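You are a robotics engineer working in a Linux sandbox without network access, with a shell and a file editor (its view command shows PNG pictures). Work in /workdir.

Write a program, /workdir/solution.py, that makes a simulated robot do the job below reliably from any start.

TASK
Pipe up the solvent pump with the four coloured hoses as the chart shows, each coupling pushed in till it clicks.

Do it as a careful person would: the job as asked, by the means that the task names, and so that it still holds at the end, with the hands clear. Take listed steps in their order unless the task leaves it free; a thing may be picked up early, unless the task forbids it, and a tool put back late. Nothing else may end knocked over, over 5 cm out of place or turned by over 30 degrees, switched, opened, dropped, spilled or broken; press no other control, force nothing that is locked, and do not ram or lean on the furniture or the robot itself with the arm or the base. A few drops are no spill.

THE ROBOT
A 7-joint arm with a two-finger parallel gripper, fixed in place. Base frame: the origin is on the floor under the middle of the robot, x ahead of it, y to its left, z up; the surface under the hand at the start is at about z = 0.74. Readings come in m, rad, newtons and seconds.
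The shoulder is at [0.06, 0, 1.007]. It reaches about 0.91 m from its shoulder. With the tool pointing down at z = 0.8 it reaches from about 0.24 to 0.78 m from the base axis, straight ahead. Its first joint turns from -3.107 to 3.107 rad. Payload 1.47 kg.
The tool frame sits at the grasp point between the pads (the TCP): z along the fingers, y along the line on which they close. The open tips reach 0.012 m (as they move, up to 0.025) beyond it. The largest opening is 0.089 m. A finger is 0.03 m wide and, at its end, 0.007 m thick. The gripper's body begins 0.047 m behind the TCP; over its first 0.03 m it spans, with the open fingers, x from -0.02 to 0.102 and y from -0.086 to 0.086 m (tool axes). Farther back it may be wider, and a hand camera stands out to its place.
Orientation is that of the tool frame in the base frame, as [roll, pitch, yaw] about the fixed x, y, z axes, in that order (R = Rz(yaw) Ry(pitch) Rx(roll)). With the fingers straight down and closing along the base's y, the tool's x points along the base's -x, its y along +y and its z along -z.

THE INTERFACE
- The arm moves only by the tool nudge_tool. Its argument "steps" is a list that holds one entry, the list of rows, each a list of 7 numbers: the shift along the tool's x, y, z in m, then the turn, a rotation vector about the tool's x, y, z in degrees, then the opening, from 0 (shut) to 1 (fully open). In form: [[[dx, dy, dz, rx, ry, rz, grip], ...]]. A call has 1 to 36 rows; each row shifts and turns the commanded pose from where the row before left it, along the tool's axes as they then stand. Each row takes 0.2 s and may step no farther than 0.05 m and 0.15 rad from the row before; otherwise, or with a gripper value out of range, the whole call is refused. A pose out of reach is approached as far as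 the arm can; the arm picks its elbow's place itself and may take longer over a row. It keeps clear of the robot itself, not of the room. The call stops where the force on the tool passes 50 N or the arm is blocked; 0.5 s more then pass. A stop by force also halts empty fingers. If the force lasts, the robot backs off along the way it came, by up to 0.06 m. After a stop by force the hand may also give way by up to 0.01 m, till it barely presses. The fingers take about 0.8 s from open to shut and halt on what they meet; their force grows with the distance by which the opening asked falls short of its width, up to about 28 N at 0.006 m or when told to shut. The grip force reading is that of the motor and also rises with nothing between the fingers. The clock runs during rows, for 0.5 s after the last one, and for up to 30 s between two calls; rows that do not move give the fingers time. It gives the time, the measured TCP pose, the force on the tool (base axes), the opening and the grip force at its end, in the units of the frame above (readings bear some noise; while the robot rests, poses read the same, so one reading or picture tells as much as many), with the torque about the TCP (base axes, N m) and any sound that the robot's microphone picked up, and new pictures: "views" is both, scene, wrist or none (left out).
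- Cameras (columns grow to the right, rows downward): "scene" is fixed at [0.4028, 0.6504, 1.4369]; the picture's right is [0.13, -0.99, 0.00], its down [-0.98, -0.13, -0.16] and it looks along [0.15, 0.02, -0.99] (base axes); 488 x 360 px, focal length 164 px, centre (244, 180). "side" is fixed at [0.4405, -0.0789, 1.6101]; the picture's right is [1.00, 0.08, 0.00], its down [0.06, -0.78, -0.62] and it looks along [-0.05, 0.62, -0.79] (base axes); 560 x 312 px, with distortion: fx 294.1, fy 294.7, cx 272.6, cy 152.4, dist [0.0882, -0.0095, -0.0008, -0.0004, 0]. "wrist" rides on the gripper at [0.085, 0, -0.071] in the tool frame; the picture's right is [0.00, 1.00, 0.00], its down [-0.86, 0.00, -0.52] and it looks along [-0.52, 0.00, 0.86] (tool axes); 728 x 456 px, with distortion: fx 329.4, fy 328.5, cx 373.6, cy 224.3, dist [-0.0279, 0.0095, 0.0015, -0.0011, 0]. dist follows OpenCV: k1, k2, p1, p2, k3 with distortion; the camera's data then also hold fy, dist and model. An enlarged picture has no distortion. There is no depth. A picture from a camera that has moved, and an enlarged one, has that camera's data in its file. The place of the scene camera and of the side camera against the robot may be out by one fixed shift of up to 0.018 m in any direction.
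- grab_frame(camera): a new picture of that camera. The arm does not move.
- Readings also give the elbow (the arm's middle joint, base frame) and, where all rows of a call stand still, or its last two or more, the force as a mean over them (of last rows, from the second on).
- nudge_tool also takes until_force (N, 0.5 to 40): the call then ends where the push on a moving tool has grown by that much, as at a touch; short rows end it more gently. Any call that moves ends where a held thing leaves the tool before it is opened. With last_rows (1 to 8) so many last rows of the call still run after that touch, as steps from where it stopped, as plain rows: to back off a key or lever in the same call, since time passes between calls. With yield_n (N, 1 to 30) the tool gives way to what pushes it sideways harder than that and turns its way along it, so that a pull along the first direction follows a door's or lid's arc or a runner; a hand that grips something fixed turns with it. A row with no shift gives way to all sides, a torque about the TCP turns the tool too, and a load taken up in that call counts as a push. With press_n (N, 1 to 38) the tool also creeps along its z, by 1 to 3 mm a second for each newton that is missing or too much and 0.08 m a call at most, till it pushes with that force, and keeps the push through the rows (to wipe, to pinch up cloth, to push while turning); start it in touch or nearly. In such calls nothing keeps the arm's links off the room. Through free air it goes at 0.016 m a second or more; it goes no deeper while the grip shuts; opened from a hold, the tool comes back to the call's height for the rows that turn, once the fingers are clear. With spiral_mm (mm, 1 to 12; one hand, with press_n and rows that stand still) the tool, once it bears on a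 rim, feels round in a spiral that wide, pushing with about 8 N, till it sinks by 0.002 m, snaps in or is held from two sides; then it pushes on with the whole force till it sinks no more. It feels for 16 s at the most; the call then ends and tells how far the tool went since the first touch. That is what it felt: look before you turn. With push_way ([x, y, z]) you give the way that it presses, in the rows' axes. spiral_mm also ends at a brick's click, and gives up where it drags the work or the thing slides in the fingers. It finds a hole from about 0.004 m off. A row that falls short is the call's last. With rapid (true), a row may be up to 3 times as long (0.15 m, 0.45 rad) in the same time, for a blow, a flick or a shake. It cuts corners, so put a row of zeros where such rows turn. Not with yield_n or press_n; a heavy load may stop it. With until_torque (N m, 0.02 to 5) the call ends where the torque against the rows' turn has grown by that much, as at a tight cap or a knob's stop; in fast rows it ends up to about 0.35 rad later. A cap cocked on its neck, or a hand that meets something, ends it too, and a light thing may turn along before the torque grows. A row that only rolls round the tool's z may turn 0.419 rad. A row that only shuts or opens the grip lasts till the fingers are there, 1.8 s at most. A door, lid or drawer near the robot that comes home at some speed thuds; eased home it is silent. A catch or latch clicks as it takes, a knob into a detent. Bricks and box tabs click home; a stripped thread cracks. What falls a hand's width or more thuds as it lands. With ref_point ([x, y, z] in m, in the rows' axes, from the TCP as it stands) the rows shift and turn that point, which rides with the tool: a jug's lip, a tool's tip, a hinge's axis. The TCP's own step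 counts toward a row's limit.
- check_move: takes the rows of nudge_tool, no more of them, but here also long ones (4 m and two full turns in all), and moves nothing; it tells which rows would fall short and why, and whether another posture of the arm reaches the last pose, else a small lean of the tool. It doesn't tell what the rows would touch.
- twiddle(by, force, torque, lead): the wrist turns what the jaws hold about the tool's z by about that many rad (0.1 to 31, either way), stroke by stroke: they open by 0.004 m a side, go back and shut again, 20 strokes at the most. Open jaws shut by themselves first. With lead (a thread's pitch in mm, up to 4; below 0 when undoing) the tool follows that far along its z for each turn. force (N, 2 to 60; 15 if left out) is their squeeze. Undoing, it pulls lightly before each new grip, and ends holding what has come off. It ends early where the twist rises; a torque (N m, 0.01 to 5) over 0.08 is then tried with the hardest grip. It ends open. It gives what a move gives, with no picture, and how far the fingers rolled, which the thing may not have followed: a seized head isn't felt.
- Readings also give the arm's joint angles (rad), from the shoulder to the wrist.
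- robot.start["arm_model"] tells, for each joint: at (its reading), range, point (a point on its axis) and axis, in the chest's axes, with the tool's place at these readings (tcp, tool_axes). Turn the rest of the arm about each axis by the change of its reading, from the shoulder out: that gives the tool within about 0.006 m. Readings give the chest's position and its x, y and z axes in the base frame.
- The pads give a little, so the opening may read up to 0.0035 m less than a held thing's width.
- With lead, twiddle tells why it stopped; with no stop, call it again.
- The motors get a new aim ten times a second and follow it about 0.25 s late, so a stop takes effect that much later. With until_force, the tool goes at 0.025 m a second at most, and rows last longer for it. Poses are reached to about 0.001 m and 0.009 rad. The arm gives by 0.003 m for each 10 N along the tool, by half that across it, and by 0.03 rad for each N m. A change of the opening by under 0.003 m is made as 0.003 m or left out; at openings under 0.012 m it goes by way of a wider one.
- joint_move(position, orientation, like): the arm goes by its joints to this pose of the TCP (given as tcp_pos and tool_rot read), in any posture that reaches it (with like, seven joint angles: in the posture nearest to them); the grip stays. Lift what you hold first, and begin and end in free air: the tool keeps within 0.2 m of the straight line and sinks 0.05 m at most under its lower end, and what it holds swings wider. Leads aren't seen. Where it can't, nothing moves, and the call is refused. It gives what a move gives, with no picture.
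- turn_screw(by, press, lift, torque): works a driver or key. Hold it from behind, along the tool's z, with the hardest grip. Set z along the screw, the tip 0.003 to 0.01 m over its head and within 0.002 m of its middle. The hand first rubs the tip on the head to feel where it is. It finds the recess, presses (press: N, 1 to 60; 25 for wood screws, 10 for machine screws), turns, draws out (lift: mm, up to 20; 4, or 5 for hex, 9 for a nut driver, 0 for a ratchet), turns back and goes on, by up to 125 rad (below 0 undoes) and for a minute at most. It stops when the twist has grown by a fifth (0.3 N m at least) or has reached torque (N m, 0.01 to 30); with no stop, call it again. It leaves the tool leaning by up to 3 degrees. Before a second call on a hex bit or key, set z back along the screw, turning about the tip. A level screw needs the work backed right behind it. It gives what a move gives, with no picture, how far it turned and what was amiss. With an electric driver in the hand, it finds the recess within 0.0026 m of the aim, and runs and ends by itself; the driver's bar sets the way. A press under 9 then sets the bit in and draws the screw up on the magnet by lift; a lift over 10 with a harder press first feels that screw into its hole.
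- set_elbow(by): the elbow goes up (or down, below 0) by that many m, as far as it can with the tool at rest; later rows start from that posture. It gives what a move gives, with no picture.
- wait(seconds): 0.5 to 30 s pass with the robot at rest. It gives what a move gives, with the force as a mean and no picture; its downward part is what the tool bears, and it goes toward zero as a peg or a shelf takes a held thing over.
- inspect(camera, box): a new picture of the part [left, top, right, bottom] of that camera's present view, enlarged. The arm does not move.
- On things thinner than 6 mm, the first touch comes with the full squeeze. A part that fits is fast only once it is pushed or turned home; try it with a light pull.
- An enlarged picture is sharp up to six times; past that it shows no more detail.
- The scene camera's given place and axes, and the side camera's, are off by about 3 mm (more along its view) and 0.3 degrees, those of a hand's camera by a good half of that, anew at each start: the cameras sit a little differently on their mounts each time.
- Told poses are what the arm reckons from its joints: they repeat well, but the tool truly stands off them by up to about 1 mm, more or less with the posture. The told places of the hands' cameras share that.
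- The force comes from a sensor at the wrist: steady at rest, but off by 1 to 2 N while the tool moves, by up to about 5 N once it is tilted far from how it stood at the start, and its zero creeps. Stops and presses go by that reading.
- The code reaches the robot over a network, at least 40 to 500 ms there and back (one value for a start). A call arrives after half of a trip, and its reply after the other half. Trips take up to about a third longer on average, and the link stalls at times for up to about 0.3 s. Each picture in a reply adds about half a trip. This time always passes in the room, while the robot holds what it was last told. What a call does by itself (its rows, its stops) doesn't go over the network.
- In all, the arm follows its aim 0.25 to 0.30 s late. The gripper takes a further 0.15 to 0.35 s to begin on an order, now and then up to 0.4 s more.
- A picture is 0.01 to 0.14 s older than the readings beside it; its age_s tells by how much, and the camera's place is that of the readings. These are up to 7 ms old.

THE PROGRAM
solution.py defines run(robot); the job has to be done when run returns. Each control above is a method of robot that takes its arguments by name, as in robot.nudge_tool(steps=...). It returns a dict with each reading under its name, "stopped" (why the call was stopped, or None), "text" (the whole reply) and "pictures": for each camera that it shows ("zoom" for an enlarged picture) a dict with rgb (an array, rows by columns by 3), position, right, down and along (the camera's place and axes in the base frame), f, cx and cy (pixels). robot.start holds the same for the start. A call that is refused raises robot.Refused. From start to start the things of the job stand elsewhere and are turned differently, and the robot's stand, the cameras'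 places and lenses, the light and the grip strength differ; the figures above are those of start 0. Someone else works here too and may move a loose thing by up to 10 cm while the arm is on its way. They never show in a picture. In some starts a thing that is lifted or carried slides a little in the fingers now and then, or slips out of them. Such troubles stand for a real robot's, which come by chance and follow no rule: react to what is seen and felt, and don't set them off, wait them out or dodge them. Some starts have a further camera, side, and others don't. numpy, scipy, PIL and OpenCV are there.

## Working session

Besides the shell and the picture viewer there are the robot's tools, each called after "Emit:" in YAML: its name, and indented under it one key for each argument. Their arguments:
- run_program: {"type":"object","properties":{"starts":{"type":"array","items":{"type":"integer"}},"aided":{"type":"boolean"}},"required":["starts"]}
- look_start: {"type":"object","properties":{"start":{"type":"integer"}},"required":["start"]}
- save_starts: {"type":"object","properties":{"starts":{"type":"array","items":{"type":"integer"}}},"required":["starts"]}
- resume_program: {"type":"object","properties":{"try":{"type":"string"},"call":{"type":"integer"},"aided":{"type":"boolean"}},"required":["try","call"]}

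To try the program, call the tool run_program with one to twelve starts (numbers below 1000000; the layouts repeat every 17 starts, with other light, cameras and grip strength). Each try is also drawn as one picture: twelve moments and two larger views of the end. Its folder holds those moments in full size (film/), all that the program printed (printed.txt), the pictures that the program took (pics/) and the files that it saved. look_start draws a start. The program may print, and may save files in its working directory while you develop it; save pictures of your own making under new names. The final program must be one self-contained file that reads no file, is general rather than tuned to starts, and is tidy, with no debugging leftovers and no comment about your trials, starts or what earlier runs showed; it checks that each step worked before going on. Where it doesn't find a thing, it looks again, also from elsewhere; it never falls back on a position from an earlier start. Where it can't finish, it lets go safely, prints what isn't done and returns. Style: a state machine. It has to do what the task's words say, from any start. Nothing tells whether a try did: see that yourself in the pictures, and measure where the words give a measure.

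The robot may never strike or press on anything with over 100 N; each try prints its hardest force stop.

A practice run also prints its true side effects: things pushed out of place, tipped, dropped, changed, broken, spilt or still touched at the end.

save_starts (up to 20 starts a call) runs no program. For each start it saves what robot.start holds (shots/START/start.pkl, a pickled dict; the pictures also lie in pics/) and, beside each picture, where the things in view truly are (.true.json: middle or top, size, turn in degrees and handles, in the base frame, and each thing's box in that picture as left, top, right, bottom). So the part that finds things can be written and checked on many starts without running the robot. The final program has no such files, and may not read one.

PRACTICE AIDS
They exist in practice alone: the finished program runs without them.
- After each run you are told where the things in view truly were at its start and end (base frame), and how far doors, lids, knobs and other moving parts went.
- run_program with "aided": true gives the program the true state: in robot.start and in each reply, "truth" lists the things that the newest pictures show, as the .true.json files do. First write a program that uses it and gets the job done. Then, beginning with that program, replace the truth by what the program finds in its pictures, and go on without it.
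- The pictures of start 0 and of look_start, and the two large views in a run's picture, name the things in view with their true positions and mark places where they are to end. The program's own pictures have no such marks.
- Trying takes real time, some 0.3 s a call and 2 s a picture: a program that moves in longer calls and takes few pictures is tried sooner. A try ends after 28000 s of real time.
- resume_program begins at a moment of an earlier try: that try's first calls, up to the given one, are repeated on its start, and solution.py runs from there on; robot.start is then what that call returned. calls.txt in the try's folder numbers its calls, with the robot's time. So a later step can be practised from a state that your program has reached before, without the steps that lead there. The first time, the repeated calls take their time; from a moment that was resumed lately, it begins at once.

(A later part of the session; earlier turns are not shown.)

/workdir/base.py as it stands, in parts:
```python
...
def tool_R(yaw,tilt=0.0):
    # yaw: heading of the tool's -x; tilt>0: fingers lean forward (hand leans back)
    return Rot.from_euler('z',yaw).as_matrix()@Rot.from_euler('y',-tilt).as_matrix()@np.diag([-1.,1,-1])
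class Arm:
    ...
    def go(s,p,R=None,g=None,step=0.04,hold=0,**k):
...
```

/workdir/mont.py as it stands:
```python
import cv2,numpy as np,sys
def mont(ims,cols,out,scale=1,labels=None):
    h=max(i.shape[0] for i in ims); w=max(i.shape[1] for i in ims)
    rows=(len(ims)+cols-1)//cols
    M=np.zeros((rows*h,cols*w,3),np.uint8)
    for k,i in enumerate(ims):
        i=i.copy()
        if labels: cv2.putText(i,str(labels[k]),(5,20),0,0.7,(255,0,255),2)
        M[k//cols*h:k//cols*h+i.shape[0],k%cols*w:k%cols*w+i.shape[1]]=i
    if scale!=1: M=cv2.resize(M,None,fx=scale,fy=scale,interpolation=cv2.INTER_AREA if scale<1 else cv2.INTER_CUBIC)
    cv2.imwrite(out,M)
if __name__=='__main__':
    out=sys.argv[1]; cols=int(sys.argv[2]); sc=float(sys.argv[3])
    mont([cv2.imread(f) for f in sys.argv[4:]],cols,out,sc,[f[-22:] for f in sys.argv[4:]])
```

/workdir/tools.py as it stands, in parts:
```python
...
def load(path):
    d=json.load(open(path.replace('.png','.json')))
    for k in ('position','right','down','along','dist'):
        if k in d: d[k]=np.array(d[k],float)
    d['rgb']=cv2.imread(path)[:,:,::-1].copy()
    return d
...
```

```bash
cd /workdir; cat base.py > solution.py; cat >> solution.py <<'E'
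def brief(tag,r,a=None):
    L=[l for l in r['text'].split('\n') if not l.startswith(('chest','elbow','joint','wrist_force','time','opening','finger','stopped in'))]
    print(tag,'' if a is None else np.round(a.p,4),'|',' | '.join(L))
def run(robot):
    a=Arm(robot)
    c=np.array([0.432,0.028,0.7475]); h=np.radians(-12); d=np.array([np.cos(h),np.sin(h),0])
    R=tool_R(h)
    g=c-d*0.006
    r=a.go(g+[0,0,0.06],R,g=0.4)
    r=a.go(g+[0,0,0.0185],R,hold=2);brief('low',r,a)
    r=a.go(a.p,g=0);brief('shut',r,a)
    dz=r['tcp_pos'][2]-0.7475
    r=a.go(a.p+[0,0,0.03]);brief('lift',r,a)
    port=np.array([0.500,0.097,0.770])
    p=port+[-0.034,0,dz+.0012]
    r=a.go(p,tool_R(0),hold=2)
    r=a.go(p+[0.009,0,0],step=0.001,hold=3);brief('seat',r,a)
    tilt=0
    for i in range(22):
        F=np.array(r['mean force'])
        tilt-=0.7*r['tool_rot'][1]
        r=a.go(a.p+[0.0015,np.clip(F[1]*0.0002,-.001,.001),0.0004+np.clip(F[2]*0.0002,-.001,.001)],tool_R(0,tilt),hold=3);brief(f'push {tilt:.3f}',r,a)
        if r['wrist_force'][0]<-38 or 'click' in r['text']: break
    robot.inspect(camera='wrist',box=[290,240,470,360])
    for i in range(16):
        F=np.array(r['mean force'])
        tilt-=0.7*r['tool_rot'][1]
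        r=a.go(a.p+[-0.002,np.clip(F[1]*0.0002,-.001,.001),-0.0005+np.clip(F[2]*0.0002,-.001,.001)],tool_R(0,tilt),hold=3);brief(f'pull {tilt:.3f}',r,a)
        if r['wrist_force'][0]>5: break
    r=a.go(a.p+[0.002,0,0],hold=3);brief('relax',r,a)
    r=a.go(a.p,g=0.35,hold=2,views='wrist');brief('open',r,a)
    r=a.go(a.p+[-0.0,0,0.08],views='wrist');brief('up',r,a)
    robot.inspect(camera='scene',box=[300,220,360,270])
    r=a.go([0.40,0.1,0.95],g=1,views='both');brief('up',r,a)
    print([t for t in r['truth'] if 'yellow' in t['name']])
E
```

```text
(no output)
```

Emit:
run_program:
  starts: [1]
  aided: true

```text
start 1: the program ran to its end; ended at 84 s after 48 calls; force stops 0; side effects: none; picture: runs/006_start1/film.png
truly, at the start (base frame, m): green hose middle [0.278, 0.372, 0.743]; green coupling middle [0.336, 0.459, 0.747], turned -64.0 degrees; green coupling middle [0.382, 0.366, 0.747], turned -64.0 degrees; red hose middle [0.356, 0.202, 0.749]; red coupling middle [0.462, 0.22, 0.748], turned -111.0 degrees; red coupling middle [0.416, 0.11, 0.748], turned -119.0 degrees; blue hose middle [0.35, 0.184, 0.743]; blue coupling middle [0.413, 0.26, 0.747], turned -74.0 degrees; blue coupling middle [0.458, 0.162, 0.747], turned -76.0 degrees; yellow hose middle [0.333, -0.004, 0.743]; yellow coupling middle [0.432, 0.028, 0.747], turned -102.0 degrees; yellow coupling middle [0.41, -0.074, 0.747], turned -102.0 degrees
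truly, at the end (base frame, m): green hose middle [0.278, 0.372, 0.743]; green coupling middle [0.336, 0.459, 0.747], turned -64.0 degrees; green coupling middle [0.382, 0.366, 0.747], turned -64.0 degrees; red hose middle [0.356, 0.202, 0.749]; red coupling middle [0.462, 0.22, 0.748], turned -111.0 degrees; red coupling middle [0.416, 0.11, 0.748], turned -119.0 degrees; blue hose middle [0.35, 0.184, 0.743]; blue coupling middle [0.413, 0.26, 0.747], turned -74.0 degrees; blue coupling middle [0.458, 0.162, 0.747], turned -76.0 degrees; yellow hose middle [0.373, 0.045, 0.75]; yellow coupling middle [0.488, 0.097, 0.77], turned -90.0 degrees; yellow coupling middle [0.413, -0.071, 0.747], turned -132.0 degrees; spares carton middle [0.725, -0.21, 0.975], turned -93.0 degrees
: [-21.41, 1.43, -1.92] | wrist_torque: [0.03, 0.5, 0.01]
pull 0.036 [0.494  0.0961 0.7938] | tcp_pos: [0.4828, 0.097, 0.788] | tool_rot: [-3.14, 0.003, -3.141] | mean force: [-18.73, 1.07, -2.3] | wrist_torque: [0.04, 0.44, 0.03]
pull 0.034 [0.492  0.0963 0.7928] | tcp_pos: [0.4827, 0.097, 0.7879] | tool_rot: [-3.14, 0.005, -3.138] | mean force: [-15.28, 0.9, -2.54] | wrist_torque: [0.01, 0.36, 0.0]
pull 0.030 [0.49   0.0965 0.7918] | tcp_pos: [0.4826, 0.097, 0.7878] | tool_rot: [-3.14, 0.009, -3.14] | mean force: [-12.04, 0.72, -2.6] | wrist_torque: [0.0, 0.36, 0.0]
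pull 0.024 [0.488  0.0966 0.7908] | tcp_pos: [0.4826, 0.0969, 0.7878] | tool_rot: [3.14, 0.01, -3.138] | mean force: [-9.05, 0.56, -2.23] | wrist_torque: [-0.02, 0.23, 0.0]
pull 0.017 [0.486  0.0968 0.7898] | tcp_pos: [0.4826, 0.0971, 0.7879] | tool_rot: [-3.141, 0.008, 3.138] | mean force: [-5.54, 0.75, -2.04] | wrist_torque: [-0.02, 0.13, 0.04]
pull 0.011 [0.484  0.0969 0.7889] | tcp_pos: [0.4827, 0.097, 0.788] | tool_rot: [3.14, 0.005, 3.14] | mean force: [-2.81, 1.44, -1.58] | wrist_torque: [-0.02, 0.04, 0.04]
pull 0.008 [0.482  0.0972 0.7881] | tcp_pos: [0.4826, 0.097, 0.7878] | tool_rot: [3.14, 0.01, 3.14] | mean force: [1.3, 1.51, -1.62] | wrist_torque: [0.0, -0.01, 0.05]
pull 0.001 [0.48   0.0975 0.7873] | tcp_pos: [0.4826, 0.097, 0.7879] | tool_rot: [3.141, 0.008, 3.14] | mean force: [4.98, 1.09, -0.86] | wrist_torque: [-0.01, -0.08, 0.05]
relax [0.482  0.0975 0.7873] | tcp_pos: [0.4826, 0.097, 0.7879] | tool_rot: [-3.141, 0.005, 3.14] | mean force: [1.72, 1.04, 2.15] | wrist_torque: [0.0, -0.14, 0.04]
open [0.482  0.0975 0.7873] | tcp_pos: [0.4818, 0.0967, 0.787] | tool_rot: [-3.138, -0.002, 3.14] | mean force: [0.57, 0.34, 0.53] | wrist_torque: [-0.03, 0.02, 0.0]
up [0.482  0.0975 0.8673] | tcp_pos: [0.4813, 0.0972, 0.8664] | tool_rot: [3.141, 0.007, 3.14] | wrist_torque: [-0.08, -0.05, 0.0]
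up [0.4  0.1  0.95] | tcp_pos: [0.3999, 0.0989, 0.9494] | tool_rot: [-3.141, 0.004, 3.142] | wrist_torque: [-0.03, 0.08, 0.01]
[{'name': 'yellow hose', 'centre': [0.373, 0.045, 0.75], 'corners': [[0.374, 0.1, 0.754], [0.328, 0.015, 0.742], [0.397, -0.058, 0.747], [0.468, 0.097, 0.77]], 'top_z': 0.77}, {'name': 'yellow coupling', 'centre': [0.488, 0.097, 0.77], 'size': [0.015, 0.015, 0.045], 'yaw': -90.0, 'tilt': 90, 'foot_top_z': [0.762, 0.777]}, {'name': 'yellow coupling', 'centre': [0.413, -0.071, 0.747], 'size': [0.015, 0.015, 0.045], 'yaw': -132.0, 'tilt': 90, 'foot_top_z': [0.74, 0.755]}]
```

```bash
cd /workdir; cut -c1-260 runs/006_start1/printed.txt; cd runs/006_start1/pics; python3 ../../../mont.py ../../../v/a.png 2 1 *zoom.png $(ls *wrist.png | tail -3)
```

```text
low [0.4261 0.0292 0.766 ] | tcp_pos: [0.4262, 0.0295, 0.7656] | tool_rot: [-3.14, 0.0, 2.932] | mean force: [0.36, -0.34, -0.48] | wrist_torque: [-0.01, -0.01, 0.01]
shut [0.4261 0.0292 0.766 ] | tcp_pos: [0.4261, 0.0294, 0.7656] | tool_rot: [-3.14, 0.002, 2.932] | mean force: [0.02, -0.02, 0.11] | wrist_torque: [0.0, 0.0, 0.01]
lift [0.4261 0.0292 0.796 ] | tcp_pos: [0.4258, 0.0288, 0.7957] | tool_rot: [-3.138, 0.0, 2.932] | wrist_torque: [0.03, -0.06, 0.01]
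seat [0.475  0.097  0.7893] | tcp_pos: [0.4729, 0.0971, 0.7884] | tool_rot: [-3.136, -0.005, -3.14] | mean force: [-2.39, 0.79, -0.85] | wrist_torque: [-0.03, 0.1, 0.02]
push 0.003 [0.4765 0.0972 0.7895] | tcp_pos: [0.4739, 0.097, 0.7881] | tool_rot: [-3.138, -0.001, -3.14] | mean force: [-4.44, 0.1, -0.36] | wrist_torque: [-0.03, 0.09, 0.01]
push 0.004 [0.478  0.0972 0.7899] | tcp_pos: [0.4751, 0.0969, 0.7883] | tool_rot: [-3.138, -0.003, -3.14] | mean force: [-6.47, -0.27, 1.02] | wrist_torque: [-0.06, 0.08, -0.01]
push 0.006 [0.4795 0.0971 0.7905] | tcp_pos: [0.4762, 0.0967, 0.7886] | tool_rot: [-3.138, -0.007, -3.14] | mean force: [-5.57, 0.0, -1.74] | wrist_torque: [-0.01, 0.13, 0.0]
push 0.011 [0.481  0.0971 0.7905] | tcp_pos: [0.4764, 0.0967, 0.7884] | tool_rot: [3.141, -0.002, -3.14] | mean force: [-7.06, -0.46, -0.72] | wrist_torque: [-0.01, 0.13, 0.0]
push 0.013 [0.4825 0.097  0.7908] | tcp_pos: [0.4773, 0.0968, 0.7884] | tool_rot: [3.141, -0.004, -3.14] | mean force: [-10.55, -0.74, 1.46] | wrist_torque: [0.01, 0.16, 0.0]
push 0.015 [0.484  0.0969 0.7915] | tcp_pos: [0.4774, 0.0968, 0.7883] | tool_rot: [-3.136, -0.002, -3.138] | mean force: [-10.63, -0.39, -1.1] | wrist_torque: [0.04, 0.18, 0.01]
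push 0.017 [0.4855 0.0968 0.7916] | tcp_pos: [0.4779, 0.097, 0.7883] | tool_rot: [-3.136, -0.003, -3.136] | mean force: [-13.99, -0.65, 0.67] | wrist_torque: [0.03, 0.27, 0.0]
push 0.019 [0.487  0.0967 0.7922] | tcp_pos: [0.4782, 0.097, 0.7883] | tool_rot: [-3.141, -0.003, 3.141] | mean force: [-15.31, -0.57, -0.99] | wrist_torque: [0.01, 0.28, 0.01]
push 0.021 [0.4885 0.0966 0.7924] | tcp_pos: [0.4824, 0.097, 0.7881] | tool_rot: [3.142, 0.002, -3.14] | mean force: [-12.44, 0.54, -2.76] | wrist_torque: [0.11, 0.18, -0.02] | heard: snap
push 0.020 [0.49   0.0967 0.7922] | tcp_pos: [0.4824, 0.097, 0.7882] | tool_rot: [-3.14, 0.002, -3.14] | mean force: [-11.98, 0.11, -2.61] | wrist_torque: [0.06, 0.19, -0.02]
push 0.018 [0.4915 0.0967 0.7921] | tcp_pos: [0.4824, 0.097, 0.7882] | tool_rot: [-3.138, -0.002, -3.14] | mean force: [-15.94, -1.36, -0.29] | wrist_torque: [0.03, 0.19, -0.04]
push 0.020 [0.493  0.0964 0.7924] | tcp_pos: [0.4825, 0.097, 0.7882] | tool_rot: [-3.138, -0.004, -3.14] | mean force: [-19.0, -1.02, 1.2] | wrist_torque: [0.06, 0.17, -0.04]
push 0.022 [0.4945 0.0962 0.7931] | tcp_pos: [0.4825, 0.097, 0.7883] | tool_rot: [-3.138, -0.005, -3.138] | mean force: [-21.73, -0.54, 2.46] | wrist_torque: [0.04, 0.18, -0.04]
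push 0.026 [0.496  0.0961 0.794 ] | tcp_pos: [0.4826, 0.097, 0.7883] | tool_rot: [-3.138, -0.009, -3.138] | mean force: [-25.03, -1.71, 2.16] | wrist_torque: [0.05, 0.18, -0.05]
push 0.032 [0.4975 0.0958 0.7948] | tcp_pos: [0.4825, 0.0971, 0.7882] | tool_rot: [-3.137, -0.004, -3.14] | mean force: [-25.91, -0.47, 0.57] | wrist_torque: [0.02, 0.33, -0.03]
push 0.035 [0.499  0.0957 0.7953] | tcp_pos: [0.4826, 0.097, 0.7883] | tool_rot: [-3.136, -0.007, -3.138] | mean force: [-27.44, 0.36, -0.79] | wrist_torque: [0.02, 0.35, -0.03]
push 0.040 [0.5005 0.0957 0.7956] | tcp_pos: [0.4825, 0.097, 0.7882] | tool_rot: [-3.14, -0.002, -3.138] | mean force: [-31.23, -0.78, 1.5] | wrist_torque: [-0.02, 0.41, -0.05]
push 0.041 [0.502  0.0956 0.7963] | tcp_pos: [0.4826, 0.097, 0.7882] | tool_rot: [-3.14, -0.005, -3.136] | mean force: [-32.8, 0.01, 0.16] | wrist_torque: [-0.02, 0.44, -0.05]
push 0.045 [0.5035 0.0956 0.7967] | tcp_pos: [0.4829, 0.097, 0.7882] | tool_rot: [-3.138, -0.009, -3.139] | mean force: [-36.39, -1.34, 2.06] | wrist_torque: [-0.03, 0.53, -0.06]
push 0.051 [0.505  0.0953 0.7975] | tcp_pos: [0.4828, 0.0971, 0.7881] | tool_rot: [-3.136, -0.002, -3.138] | mean force: [-36.11, -0.62, 1.6] | wrist_torque: [0.04, 0.64, -0.06]
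push 0.052 [0.5065 0.0952 0.7982] | tcp_pos: [0.4828, 0.0971, 0.7881] | tool_rot: [-3.136, -0.004, -3.138] | mean force: [-35.67, -1.07, 1.05] | wrist_torque: [-0.04, 0.63, -0.06]
push 0.055 [0.508  0.095  0.7988] | tcp_pos: [0.4829, 0.0971, 0.7881] | tool_rot: [-3.134, -0.005, -3.136] | mean force: [-36.83, -0.68, 2.85] | wrist_torque: [0.01, 0.59, -0.07]
pull 0.059 [0.506  0.0948 0.7989] | tcp_pos: [0.4828, 0.0971, 0.788] | tool_rot: [-3.134, 0.0, -3.136] | mean force: [-35.6, 0.23, 0.88] | wrist_torque: [0.01, 0.66, -0.07]
pull 0.059 [0.504  0.0949 0.7986] | tcp_pos: [0.4828, 0.0971, 0.788] | tool_rot: [-3.134, 0.0, -3.136] | mean force: [-33.46, 0.66, -2.51] | wrist_torque: [0.02, 0.75, -0.04]
pull 0.059 [0.502  0.095  0.7976] | tcp_pos: [0.4827, 0.0971, 0.7879] | tool_rot: [-3.135, 0.005, -3.136] | mean force: [-30.69, 0.65, -2.67] | wrist_torque: [0.0, 0.69, -0.04]
pull 0.055 [0.5    0.0952 0.7966] | tcp_pos: [0.4827, 0.097, 0.7878] | tool_rot: [-3.137, 0.008, -3.137] | mean force: [-27.85, 1.7, -2.44] | wrist_torque: [0.04, 0.69, -0.01]
pull 0.050 [0.498  0.0955 0.7956] | tcp_pos: [0.4826, 0.0969, 0.7878] | tool_rot: [-3.14, 0.011, -3.136] | mean force: [-24.63, 1.59, -2.02] | wrist_torque: [0.05, 0.6, 0.01]
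pull 0.042 [0.496  0.0958 0.7947] | tcp_pos: [0.4827, 0.0969, 0.7878] | tool_rot: [-3.141, 0.009, -3.138] | mean force: [-21.41, 1.43, -1.92] | wrist_torque: [0.03, 0.5, 0.01]
pull 0.036 [0.494  0.0961 0.7938] | tcp_pos: [0.4828, 0.097, 0.788] | tool_rot: [-3.14, 0.003, -3.141] | mean force: [-18.73, 1.07, -2.3] | wrist_torque: [0.04, 0.44, 0.03]
pull 0.034 [0.492  0.0963 0.7928] | tcp_pos: [0.4827, 0.097, 0.7879] | tool_rot: [-3.14, 0.005, -3.138] | mean force: [-15.28, 0.9, -2.54] | wrist_torque: [0.01, 0.36, 0.0]
pull 0.030 [0.49   0.0965 0.7918] | tcp_pos: [0.4826, 0.097, 0.7878] | tool_rot: [-3.14, 0.009, -3.14] | mean force: [-12.04, 0.72, -2.6] | wrist_torque: [0.0, 0.36, 0.0]
pull 0.024 [0.488  0.0966 0.7908] | tcp_pos: [0.4826, 0.0969, 0.7878] | tool_rot: [3.14, 0.01, -3.138] | mean force: [-9.05, 0.56, -2.23] | wrist_torque: [-0.02, 0.23, 0.0]
pull 0.017 [0.486  0.0968 0.7898] | tcp_pos: [0.4826, 0.0971, 0.7879] | tool_rot: [-3.141, 0.008, 3.138] | mean force: [-5.54, 0.75, -2.04] | wrist_torque: [-0.02, 0.13, 0.04]
pull 0.011 [0.484  0.0969 0.7889] | tcp_pos: [0.4827, 0.097, 0.788] | tool_rot: [3.14, 0.005, 3.14] | mean force: [-2.81, 1.44, -1.58] | wrist_torque: [-0.02, 0.04, 0.04]
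pull 0.008 [0.482  0.0972 0.7881] | tcp_pos: [0.4826, 0.097, 0.7878] | tool_rot: [3.14, 0.01, 3.14] | mean force: [1.3, 1.51, -1.62] | wrist_torque: [0.0, -0.01, 0.05]
pull 0.001 [0.48   0.0975 0.7873] | tcp_pos: [0.4826, 0.097, 0.7879] | tool_rot: [3.141, 0.008, 3.14] | mean force: [4.98, 1.09, -0.86] | wrist_torque: [-0.01, -0.08, 0.05]
relax [0.482  0.0975 0.7873] | tcp_pos: [0.4826, 0.097, 0.7879] | tool_rot: [-3.141, 0.005, 3.14] | mean force: [1.72, 1.04, 2.15] | wrist_torque: [0.0, -0.14, 0.04]
open [0.482  0.0975 0.7873] | tcp_pos: [0.4818, 0.0967, 0.787] | tool_rot: [-3.138, -0.002, 3.14] | mean force: [0.57, 0.34, 0.53] | wrist_torque: [-0.03, 0.02, 0.0]
up [0.482  0.0975 0.8673] | tcp_pos: [0.4813, 0.0972, 0.8664] | tool_rot: [3.141, 0.007, 3.14] | wrist_torque: [-0.08, -0.05, 0.0]
up [0.4  0.1  0.95] | tcp_pos: [0.3999, 0.0989, 0.9494] | tool_rot: [-3.141, 0.004, 3.142] | wrist_torque: [-0.03, 0.08, 0.01]
[{'name': 'yellow hose', 'centre': [0.373, 0.045, 0.75], 'corners': [[0.374, 0.1, 0.754], [0.328, 0.015, 0.742], [0.397, -0.058, 0.747], [0.468, 0.097, 0.77]], 'top_z': 0.77}, {'name': 'yellow coupling', 'centre': [0.488, 0.097, 0.77], 'size': [0.015, 0.015, 0
```

```bash
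cd /workdir; grep -E "joint|tcp_pos|elbow" runs/002_start1/printed.txt | head -20; python3 -c "
import pickle
for s in range(17):
    d=pickle.load(open(f'shots/{s}/start.pkl','rb'))
    print(s,d['tcp_pos'],d['joint angles'],d['elbow'],d['chest position'],d['arm_model']['point'][0],d['arm_model']['range'][6])
"
```

```text
tcp_pos: [0.4196, 0.149, 0.9494]
joint angles: [1.304, -0.375, -0.838, 2.339, -0.312, 1.086, -2.489]
elbow: [0.0782, -0.0821, 1.293]
joints allow a turn about the tool's z of: [5.76, -1.222]
tcp_pos: [0.3998, 0.1503, 0.8498]
joint angles: [0.986, -0.325, -0.618, 2.793, -0.974, 0.396, -1.913]
elbow: [0.0559, -0.061, 1.2981]
joints allow a turn about the tool's z of: [6.109, -1.222]
tcp_pos: [0.45, 0.0498, 0.8104]
joint angles: [0.674, 0.033, -0.749, 2.595, -1.997, -0.061, -1.197]
elbow: [0.1201, 0.0021, 1.2989]
joints allow a turn about the tool's z of: [4.189, -3.142]
tcp_pos: [0.4508, 0.2492, 0.8094]
joint angles: [0.942, 0.152, -0.396, 2.485, -1.162, 0.216, -1.47]
elbow: [0.1301, 0.0629, 1.2891]
joints allow a turn about the tool's z of: [6.283, -1.571]
tcp_pos: [0.4601, 0.1598, 0.8001]
joint angles: [0.527, 0.162, -0.143, 2.389, 0.038, 0.588, -2.789]
elbow: [0.1489, 0.0429, 1.2879]
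joints allow a turn about the tool's z of: [6.283, -0.175]
0 [0.2376, 0.4746, 1.0796] [1.189, 0.098, 0.026, 1.602, -0.003, 1.442, -1.927] [0.0888, 0.076, 1.2931] [-0.0002, -0.0, 1.0071] [0.06, 0.0, 0.0] [-3.05433, 3.05433]
1 [0.386, 0.1079, 1.0575] [1.215, -0.628, -0.661, 2.204, -0.372, 1.466, -2.449] [0.042, -0.141, 1.268] [0.0, -0.0, 1.0069] [0.06, 0.0, 0.0] [-3.05433, 3.05433]
2 [0.3353, -0.3189, 1.1274] [-0.426, -0.188, -0.379, 1.766, -0.07, 1.55, 2.344] [0.046, -0.0151, 1.304] [0.0001, 0.0, 1.0069] [0.06, 0.0, 0.0] [-3.05433, 3.05433]
3 [0.2459, 0.3008, 1.0703] [1.016, -0.424, 0.0, 2.157, 0.0, 1.41, -2.128] [0.0223, -0.0619, 1.2961] [-0.0001, 0.0002, 1.0072] [0.06, 0.0, 0.0] [-3.05433, 3.05433]
4 [0.4525, 0.0973, 1.0612] [1.618, -0.651, -1.019, 2.002, -0.546, 1.527, -2.412] [0.1121, -0.153, 1.257] [0.0, -0.0, 1.007] [0.06, 0.0, 0.0] [-3.05433, 3.05433]
5 [0.4538, -0.0893, 1.0306] [-0.719, -0.283, 0.438, 2.121, 0.124, 1.279, 2.81] [0.047, 0.0408, 1.3021] [-0.0002, 0.0001, 1.007] [0.06, 0.0, 0.0] [-3.05433, 3.05433]
6 [0.3812, 0.2076, 1.0815] [1.019, -0.354, -0.365, 2.042, -0.126, 1.431, -2.449] [0.0472, -0.0569, 1.2992] [-0.0001, 0.0001, 1.0069] [0.06, 0.0, 0.0] [-3.05433, 3.05433]
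7 [0.3892, 0.0381, 1.0788] [1.314, -0.834, -0.766, 2.147, -0.539, 1.651, -2.449] [0.0467, -0.194, 1.2318] [0.0, -0.0, 1.0069] [0.06, 0.0, 0.0] [-3.05433, 3.05433]
8 [0.3563, 0.3086, 1.1082] [0.775, -0.164, 0.028, 1.813, 0.003, 1.492, -2.339] [0.0621, 0.0038, 1.3051] [-0.0001, -0.0, 1.0072] [0.06, 0.0, 0.0] [-3.05433, 3.05433]
9 [0.4356, -0.1564, 1.0351] [-0.73, -0.257, 0.298, 2.1, 0.077, 1.286, 2.679] [0.051, 0.0288, 1.3029] [0.0002, -0.0001, 1.0071] [0.06, 0.0, 0.0] [-3.05433, 3.05433]
10 [0.3842, 0.2579, 1.0741] [0.733, -0.22, -0.054, 1.965, -0.012, 1.395, -2.457] [0.0521, -0.0112, 1.304] [0.0001, -0.0, 1.007] [0.06, 0.0, 0.0] [-3.05433, 3.05433]
11 [0.3982, -0.0136, 1.0415] [-1.492, -1.072, 0.881, 2.208, 0.756, 1.735, 2.33] [0.081, 0.2438, 1.1771] [0.0, -0.0001, 1.0071] [0.06, 0.0, 0.0] [-3.05433, 3.05433]
12 [0.4454, -0.0084, 1.0434] [1.379, -0.798, -0.993, 2.096, -0.642, 1.559, -2.573] [0.0669, -0.194, 1.2319] [0.0, -0.0, 1.0069] [0.06, 0.0, 0.0] [-3.05433, 3.05433]
13 [0.3648, 0.1424, 1.1197] [1.211, -0.567, -0.534, 2.032, -0.278, 1.611, -2.405] [0.043, -0.121, 1.2778] [0.0002, 0.0001, 1.0071] [0.06, 0.0, 0.0] [-3.05433, 3.05433]
14 [0.4645, 0.0489, 1.0801] [1.506, -0.627, -1.016, 1.937, -0.522, 1.567, -2.552] [0.0951, -0.1521, 1.2609] [-0.0002, 0.0001, 1.0067] [0.06, 0.0, 0.0] [-3.05433, 3.05433]
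15 [0.4278, -0.2346, 1.0256] [-0.67, -0.143, 0.096, 2.026, 0.014, 1.257, 2.562] [0.0709, -0.002, 1.304] [-0.0002, -0.0, 1.0067] [0.06, 0.0, 0.0] [-3.05433, 3.05433]
16 [0.4293, -0.1722, 1.1177] [-0.679, -0.23, 0.208, 1.847, 0.047, 1.522, 2.663] [0.054, 0.019, 1.3041] [-0.0002, -0.0002, 1.0071] [0.06, 0.0, 0.0] [-3.05433, 3.05433]
```

Emit:
save_starts:
  starts: [17,18,19,20,21,22,23,24,25,26,27,28,29,30,31,32,33]

```text
shots/17: start.pkl, pics/000_scene.true.json, pics/000_wrist.true.json, pics/000_side.true.json
shots/18: start.pkl, pics/000_scene.true.json, pics/000_wrist.true.json, pics/000_side.true.json
shots/19: start.pkl, pics/000_scene.true.json, pics/000_wrist.true.json, pics/000_side.true.json
shots/20: start.pkl, pics/000_scene.true.json, pics/000_wrist.true.json, pics/000_side.true.json
shots/21: start.pkl, pics/000_scene.true.json, pics/000_wrist.true.json, pics/000_side.true.json
shots/22: start.pkl, pics/000_scene.true.json, pics/000_wrist.true.json, pics/000_side.true.json
shots/23: start.pkl, pics/000_scene.true.json, pics/000_wrist.true.json, pics/000_side.true.json
shots/24: start.pkl, pics/000_scene.true.json, pics/000_wrist.true.json, pics/000_side.true.json
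shots/25: start.pkl, pics/000_scene.true.json, pics/000_wrist.true.json, pics/000_side.true.json
shots/26: start.pkl, pics/000_scene.true.json, pics/000_wrist.true.json, pics/000_side.true.json
shots/27: start.pkl, pics/000_scene.true.json, pics/000_wrist.true.json, pics/000_side.true.json
shots/28: start.pkl, pics/000_scene.true.json, pics/000_wrist.true.json, pics/000_side.true.json
shots/29: start.pkl, pics/000_scene.true.json, pics/000_wrist.true.json, pics/000_side.true.json
shots/30: start.pkl, pics/000_scene.true.json, pics/000_wrist.true.json, pics/000_side.true.json
shots/31: start.pkl, pics/000_scene.true.json, pics/000_wrist.true.json, pics/000_side.true.json
shots/32: start.pkl, pics/000_scene.true.json, pics/000_wrist.true.json, pics/000_side.true.json
shots/33: start.pkl, pics/000_scene.true.json, pics/000_wrist.true.json, pics/000_side.true.json
```

View /workdir/v/a.png

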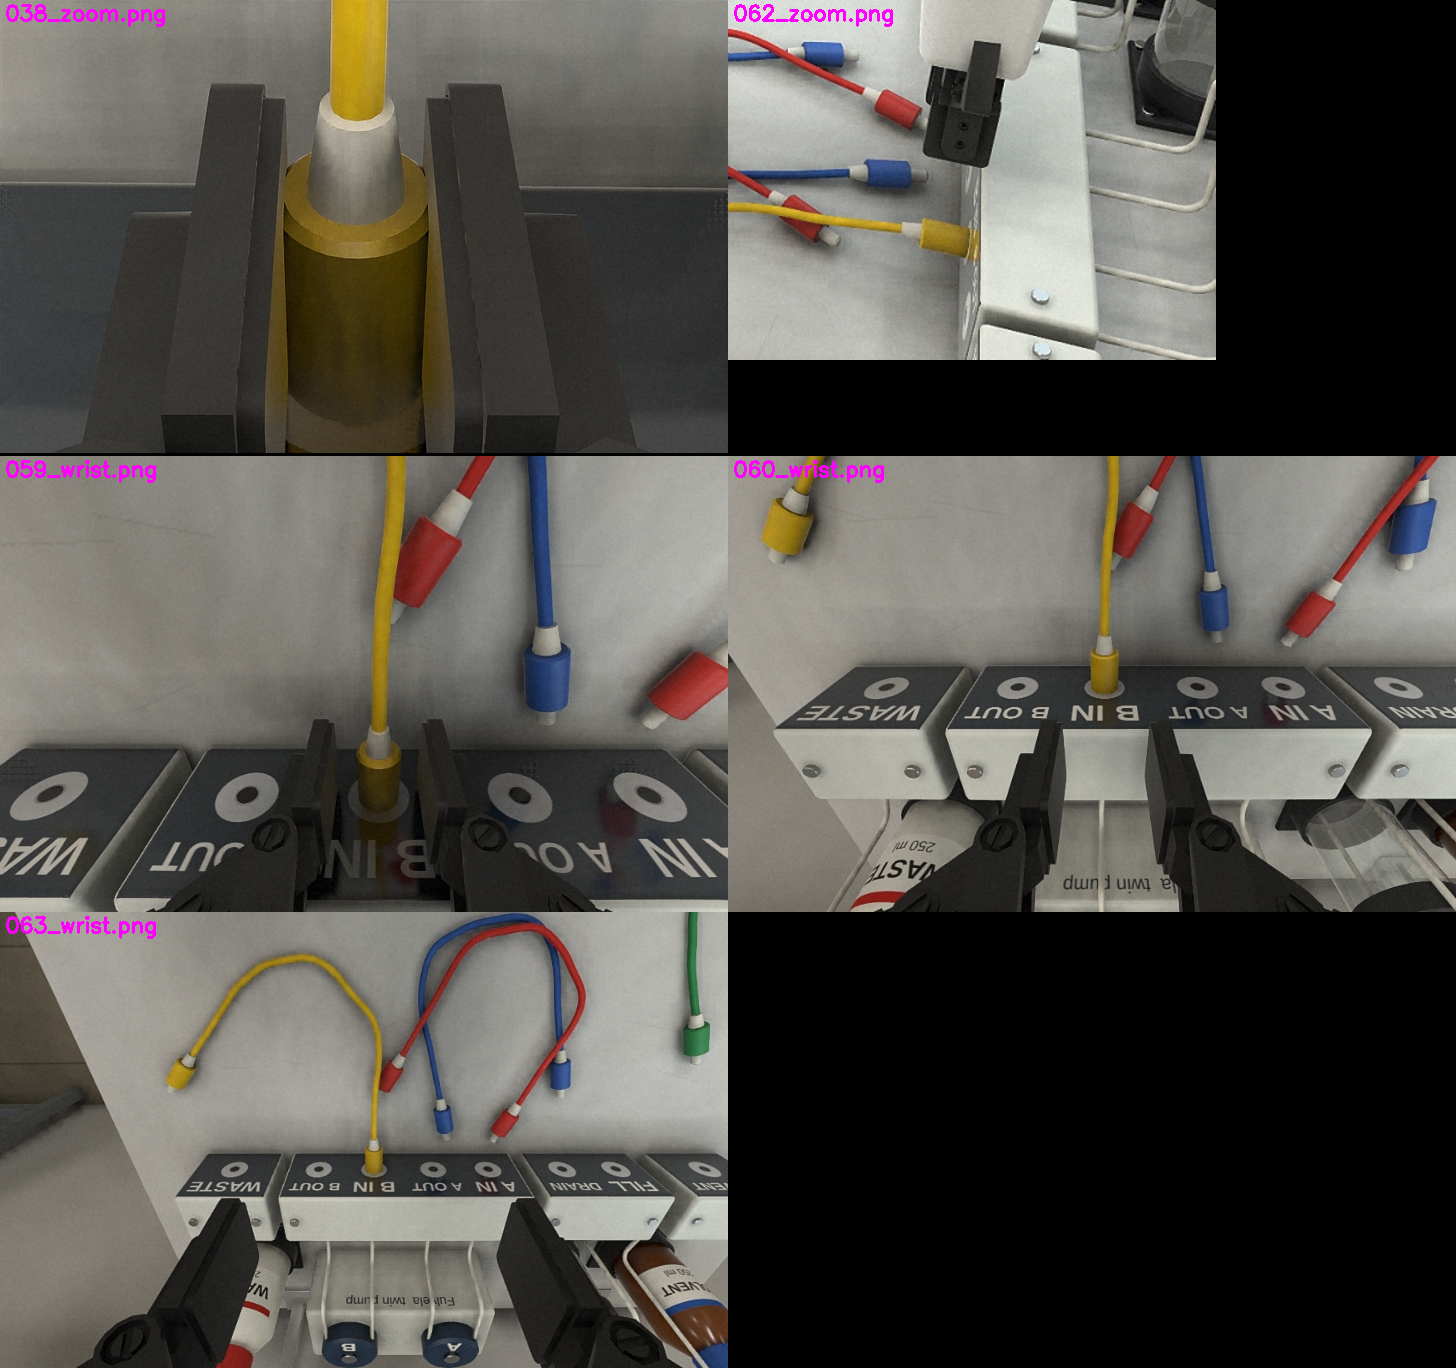

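```bash
cd /workdir; python3 -c "
import json,glob,pickle,numpy as np
def T(s):
    T={}
    for f in glob.glob(f'shots/{s}/pics/*.true.json'):
        for t in json.load(open(f))['things']:
            if 'coupling' in t['name']: T[(t['name'],tuple(t['centre']))]=t
    return T
for s in range(17):
    a,b=T(s),T(s+17)
    d=pickle.load(open(f'shots/{s+17}/start.pkl','rb'))
    print(s,set(a)==set(b),len(a),len(b),sorted(a)[0],sorted(b)[0],d['tcp_pos'],list(d['pictures']),d['pictures']['wrist']['f'],d['pictures']['wrist']['rgb'].shape,d['pictures']['scene']['position'])
from mont import *
mont([cv2.imread(f'shots/{s}/pics/000_wrist.png') for s in range(17,34)],4,f'v/a.png',0.66,list(range(17,34)))
"
```

```text
0 True 8 8 ('blue coupling', (0.521, 0.387, 0.747)) ('blue coupling', (0.521, 0.387, 0.747)) [0.0286, 0.4101, 1.1034] ['scene', 'wrist', 'side'] 329.4 (456, 728, 3) [ 0.3936 -0.4855  1.2861]
1 True 8 8 ('blue coupling', (0.413, 0.26, 0.747)) ('blue coupling', (0.413, 0.26, 0.747)) [0.4387, -0.1479, 1.0293] ['scene', 'wrist', 'side'] 329.4 (456, 728, 3) [0.2231 0.4901 1.44  ]
2 True 8 8 ('blue coupling', (0.506, 0.085, 0.748)) ('blue coupling', (0.506, 0.085, 0.748)) [0.4789, 0.2233, 1.1008] ['scene', 'wrist', 'side'] 329.4 (456, 728, 3) [0.2213 0.4906 1.4394]
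3 True 8 8 ('blue coupling', (0.487, -0.021, 0.747)) ('blue coupling', (0.487, -0.021, 0.747)) [0.4294, 0.3176, 1.0374] ['scene', 'wrist', 'side'] 329.4 (456, 728, 3) [0.2217 0.6386 1.2809]
4 True 8 8 ('blue coupling', (0.575, -0.014, 0.747)) ('blue coupling', (0.575, -0.014, 0.747)) [0.2885, -0.3101, 1.0265] ['scene', 'wrist', 'side'] 329.4 (456, 728, 3) [0.403  0.6344 1.2864]
5 True 8 8 ('blue coupling', (0.56, -0.018, 0.747)) ('blue coupling', (0.56, -0.018, 0.747)) [0.4008, 0.2306, 1.0467] ['scene', 'wrist', 'side'] 329.4 (456, 728, 3) [ 0.2192 -0.6373  1.4419]
6 True 8 8 ('blue coupling', (0.624, 0.074, 0.747)) ('blue coupling', (0.624, 0.074, 0.747)) [0.3907, -0.0278, 1.1049] ['scene', 'wrist', 'side'] 329.4 (456, 728, 3) [0.0547 0.6351 1.4457]
7 True 8 8 ('blue coupling', (0.436, -0.092, 0.747)) ('blue coupling', (0.436, -0.092, 0.747)) [0.4476, 0.2709, 1.0352] ['scene', 'wrist', 'side'] 329.4 (456, 728, 3) [0.0534 0.6363 1.2835]
8 True 8 8 ('blue coupling', (0.528, 0.175, 0.747)) ('blue coupling', (0.528, 0.175, 0.747)) [0.4757, 0.2259, 1.0872] ['scene', 'wrist', 'side'] 329.4 (456, 728, 3) [0.2312 0.6408 1.2841]
9 True 8 8 ('blue coupling', (0.438, -0.137, 0.747)) ('blue coupling', (0.438, -0.137, 0.747)) [0.4159, 0.29, 1.0371] ['scene', 'wrist', 'side'] 329.4 (456, 728, 3) [ 0.4032 -0.6353  1.4447]
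10 True 8 8 ('blue coupling', (0.542, 0.026, 0.747)) ('blue coupling', (0.542, 0.026, 0.747)) [0.3719, 0.1063, 1.0757] ['scene', 'wrist', 'side'] 329.4 (456, 728, 3) [0.4056 0.4877 1.2828]
11 True 8 8 ('blue coupling', (0.564, 0.154, 0.747)) ('blue coupling', (0.564, 0.154, 0.747)) [0.3917, 0.253, 1.0522] ['scene', 'wrist', 'side'] 329.4 (456, 728, 3) [ 0.0624 -0.4889  1.4479]
12 True 8 8 ('blue coupling', (0.487, -0.043, 0.747)) ('blue coupling', (0.487, -0.043, 0.747)) [0.4131, 0.0605, 1.1226] ['scene', 'wrist', 'side'] 329.4 (456, 728, 3) [0.2244 0.4863 1.2839]
13 True 8 8 ('blue coupling', (0.497, -0.076, 0.748)) ('blue coupling', (0.497, -0.076, 0.748)) [0.3658, 0.1395, 1.0678] ['scene', 'wrist', 'side'] 329.4 (456, 728, 3) [0.0627 0.4932 1.4439]
14 True 8 8 ('blue coupling', (0.508, 0.118, 0.747)) ('blue coupling', (0.508, 0.118, 0.747)) [0.348, -0.1586, 1.1179] ['scene', 'wrist', 'side'] 329.4 (456, 728, 3) [ 0.2245 -0.6337  1.2885]
15 False 7 8 ('blue coupling', (0.58, 0.14, 0.747)) ('blue coupling', (0.58, 0.14, 0.747)) [0.386, 0.3689, 1.0929] ['scene', 'wrist', 'side'] 329.4 (456, 728, 3) [ 0.4083 -0.4894  1.4427]
16 True 8 8 ('blue coupling', (0.545, -0.028, 0.747)) ('blue coupling', (0.545, -0.028, 0.747)) [0.3979, 0.3564, 1.0659] ['scene', 'wrist', 'side'] 329.4 (456, 728, 3) [ 0.0613 -0.4894  1.2857]
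```

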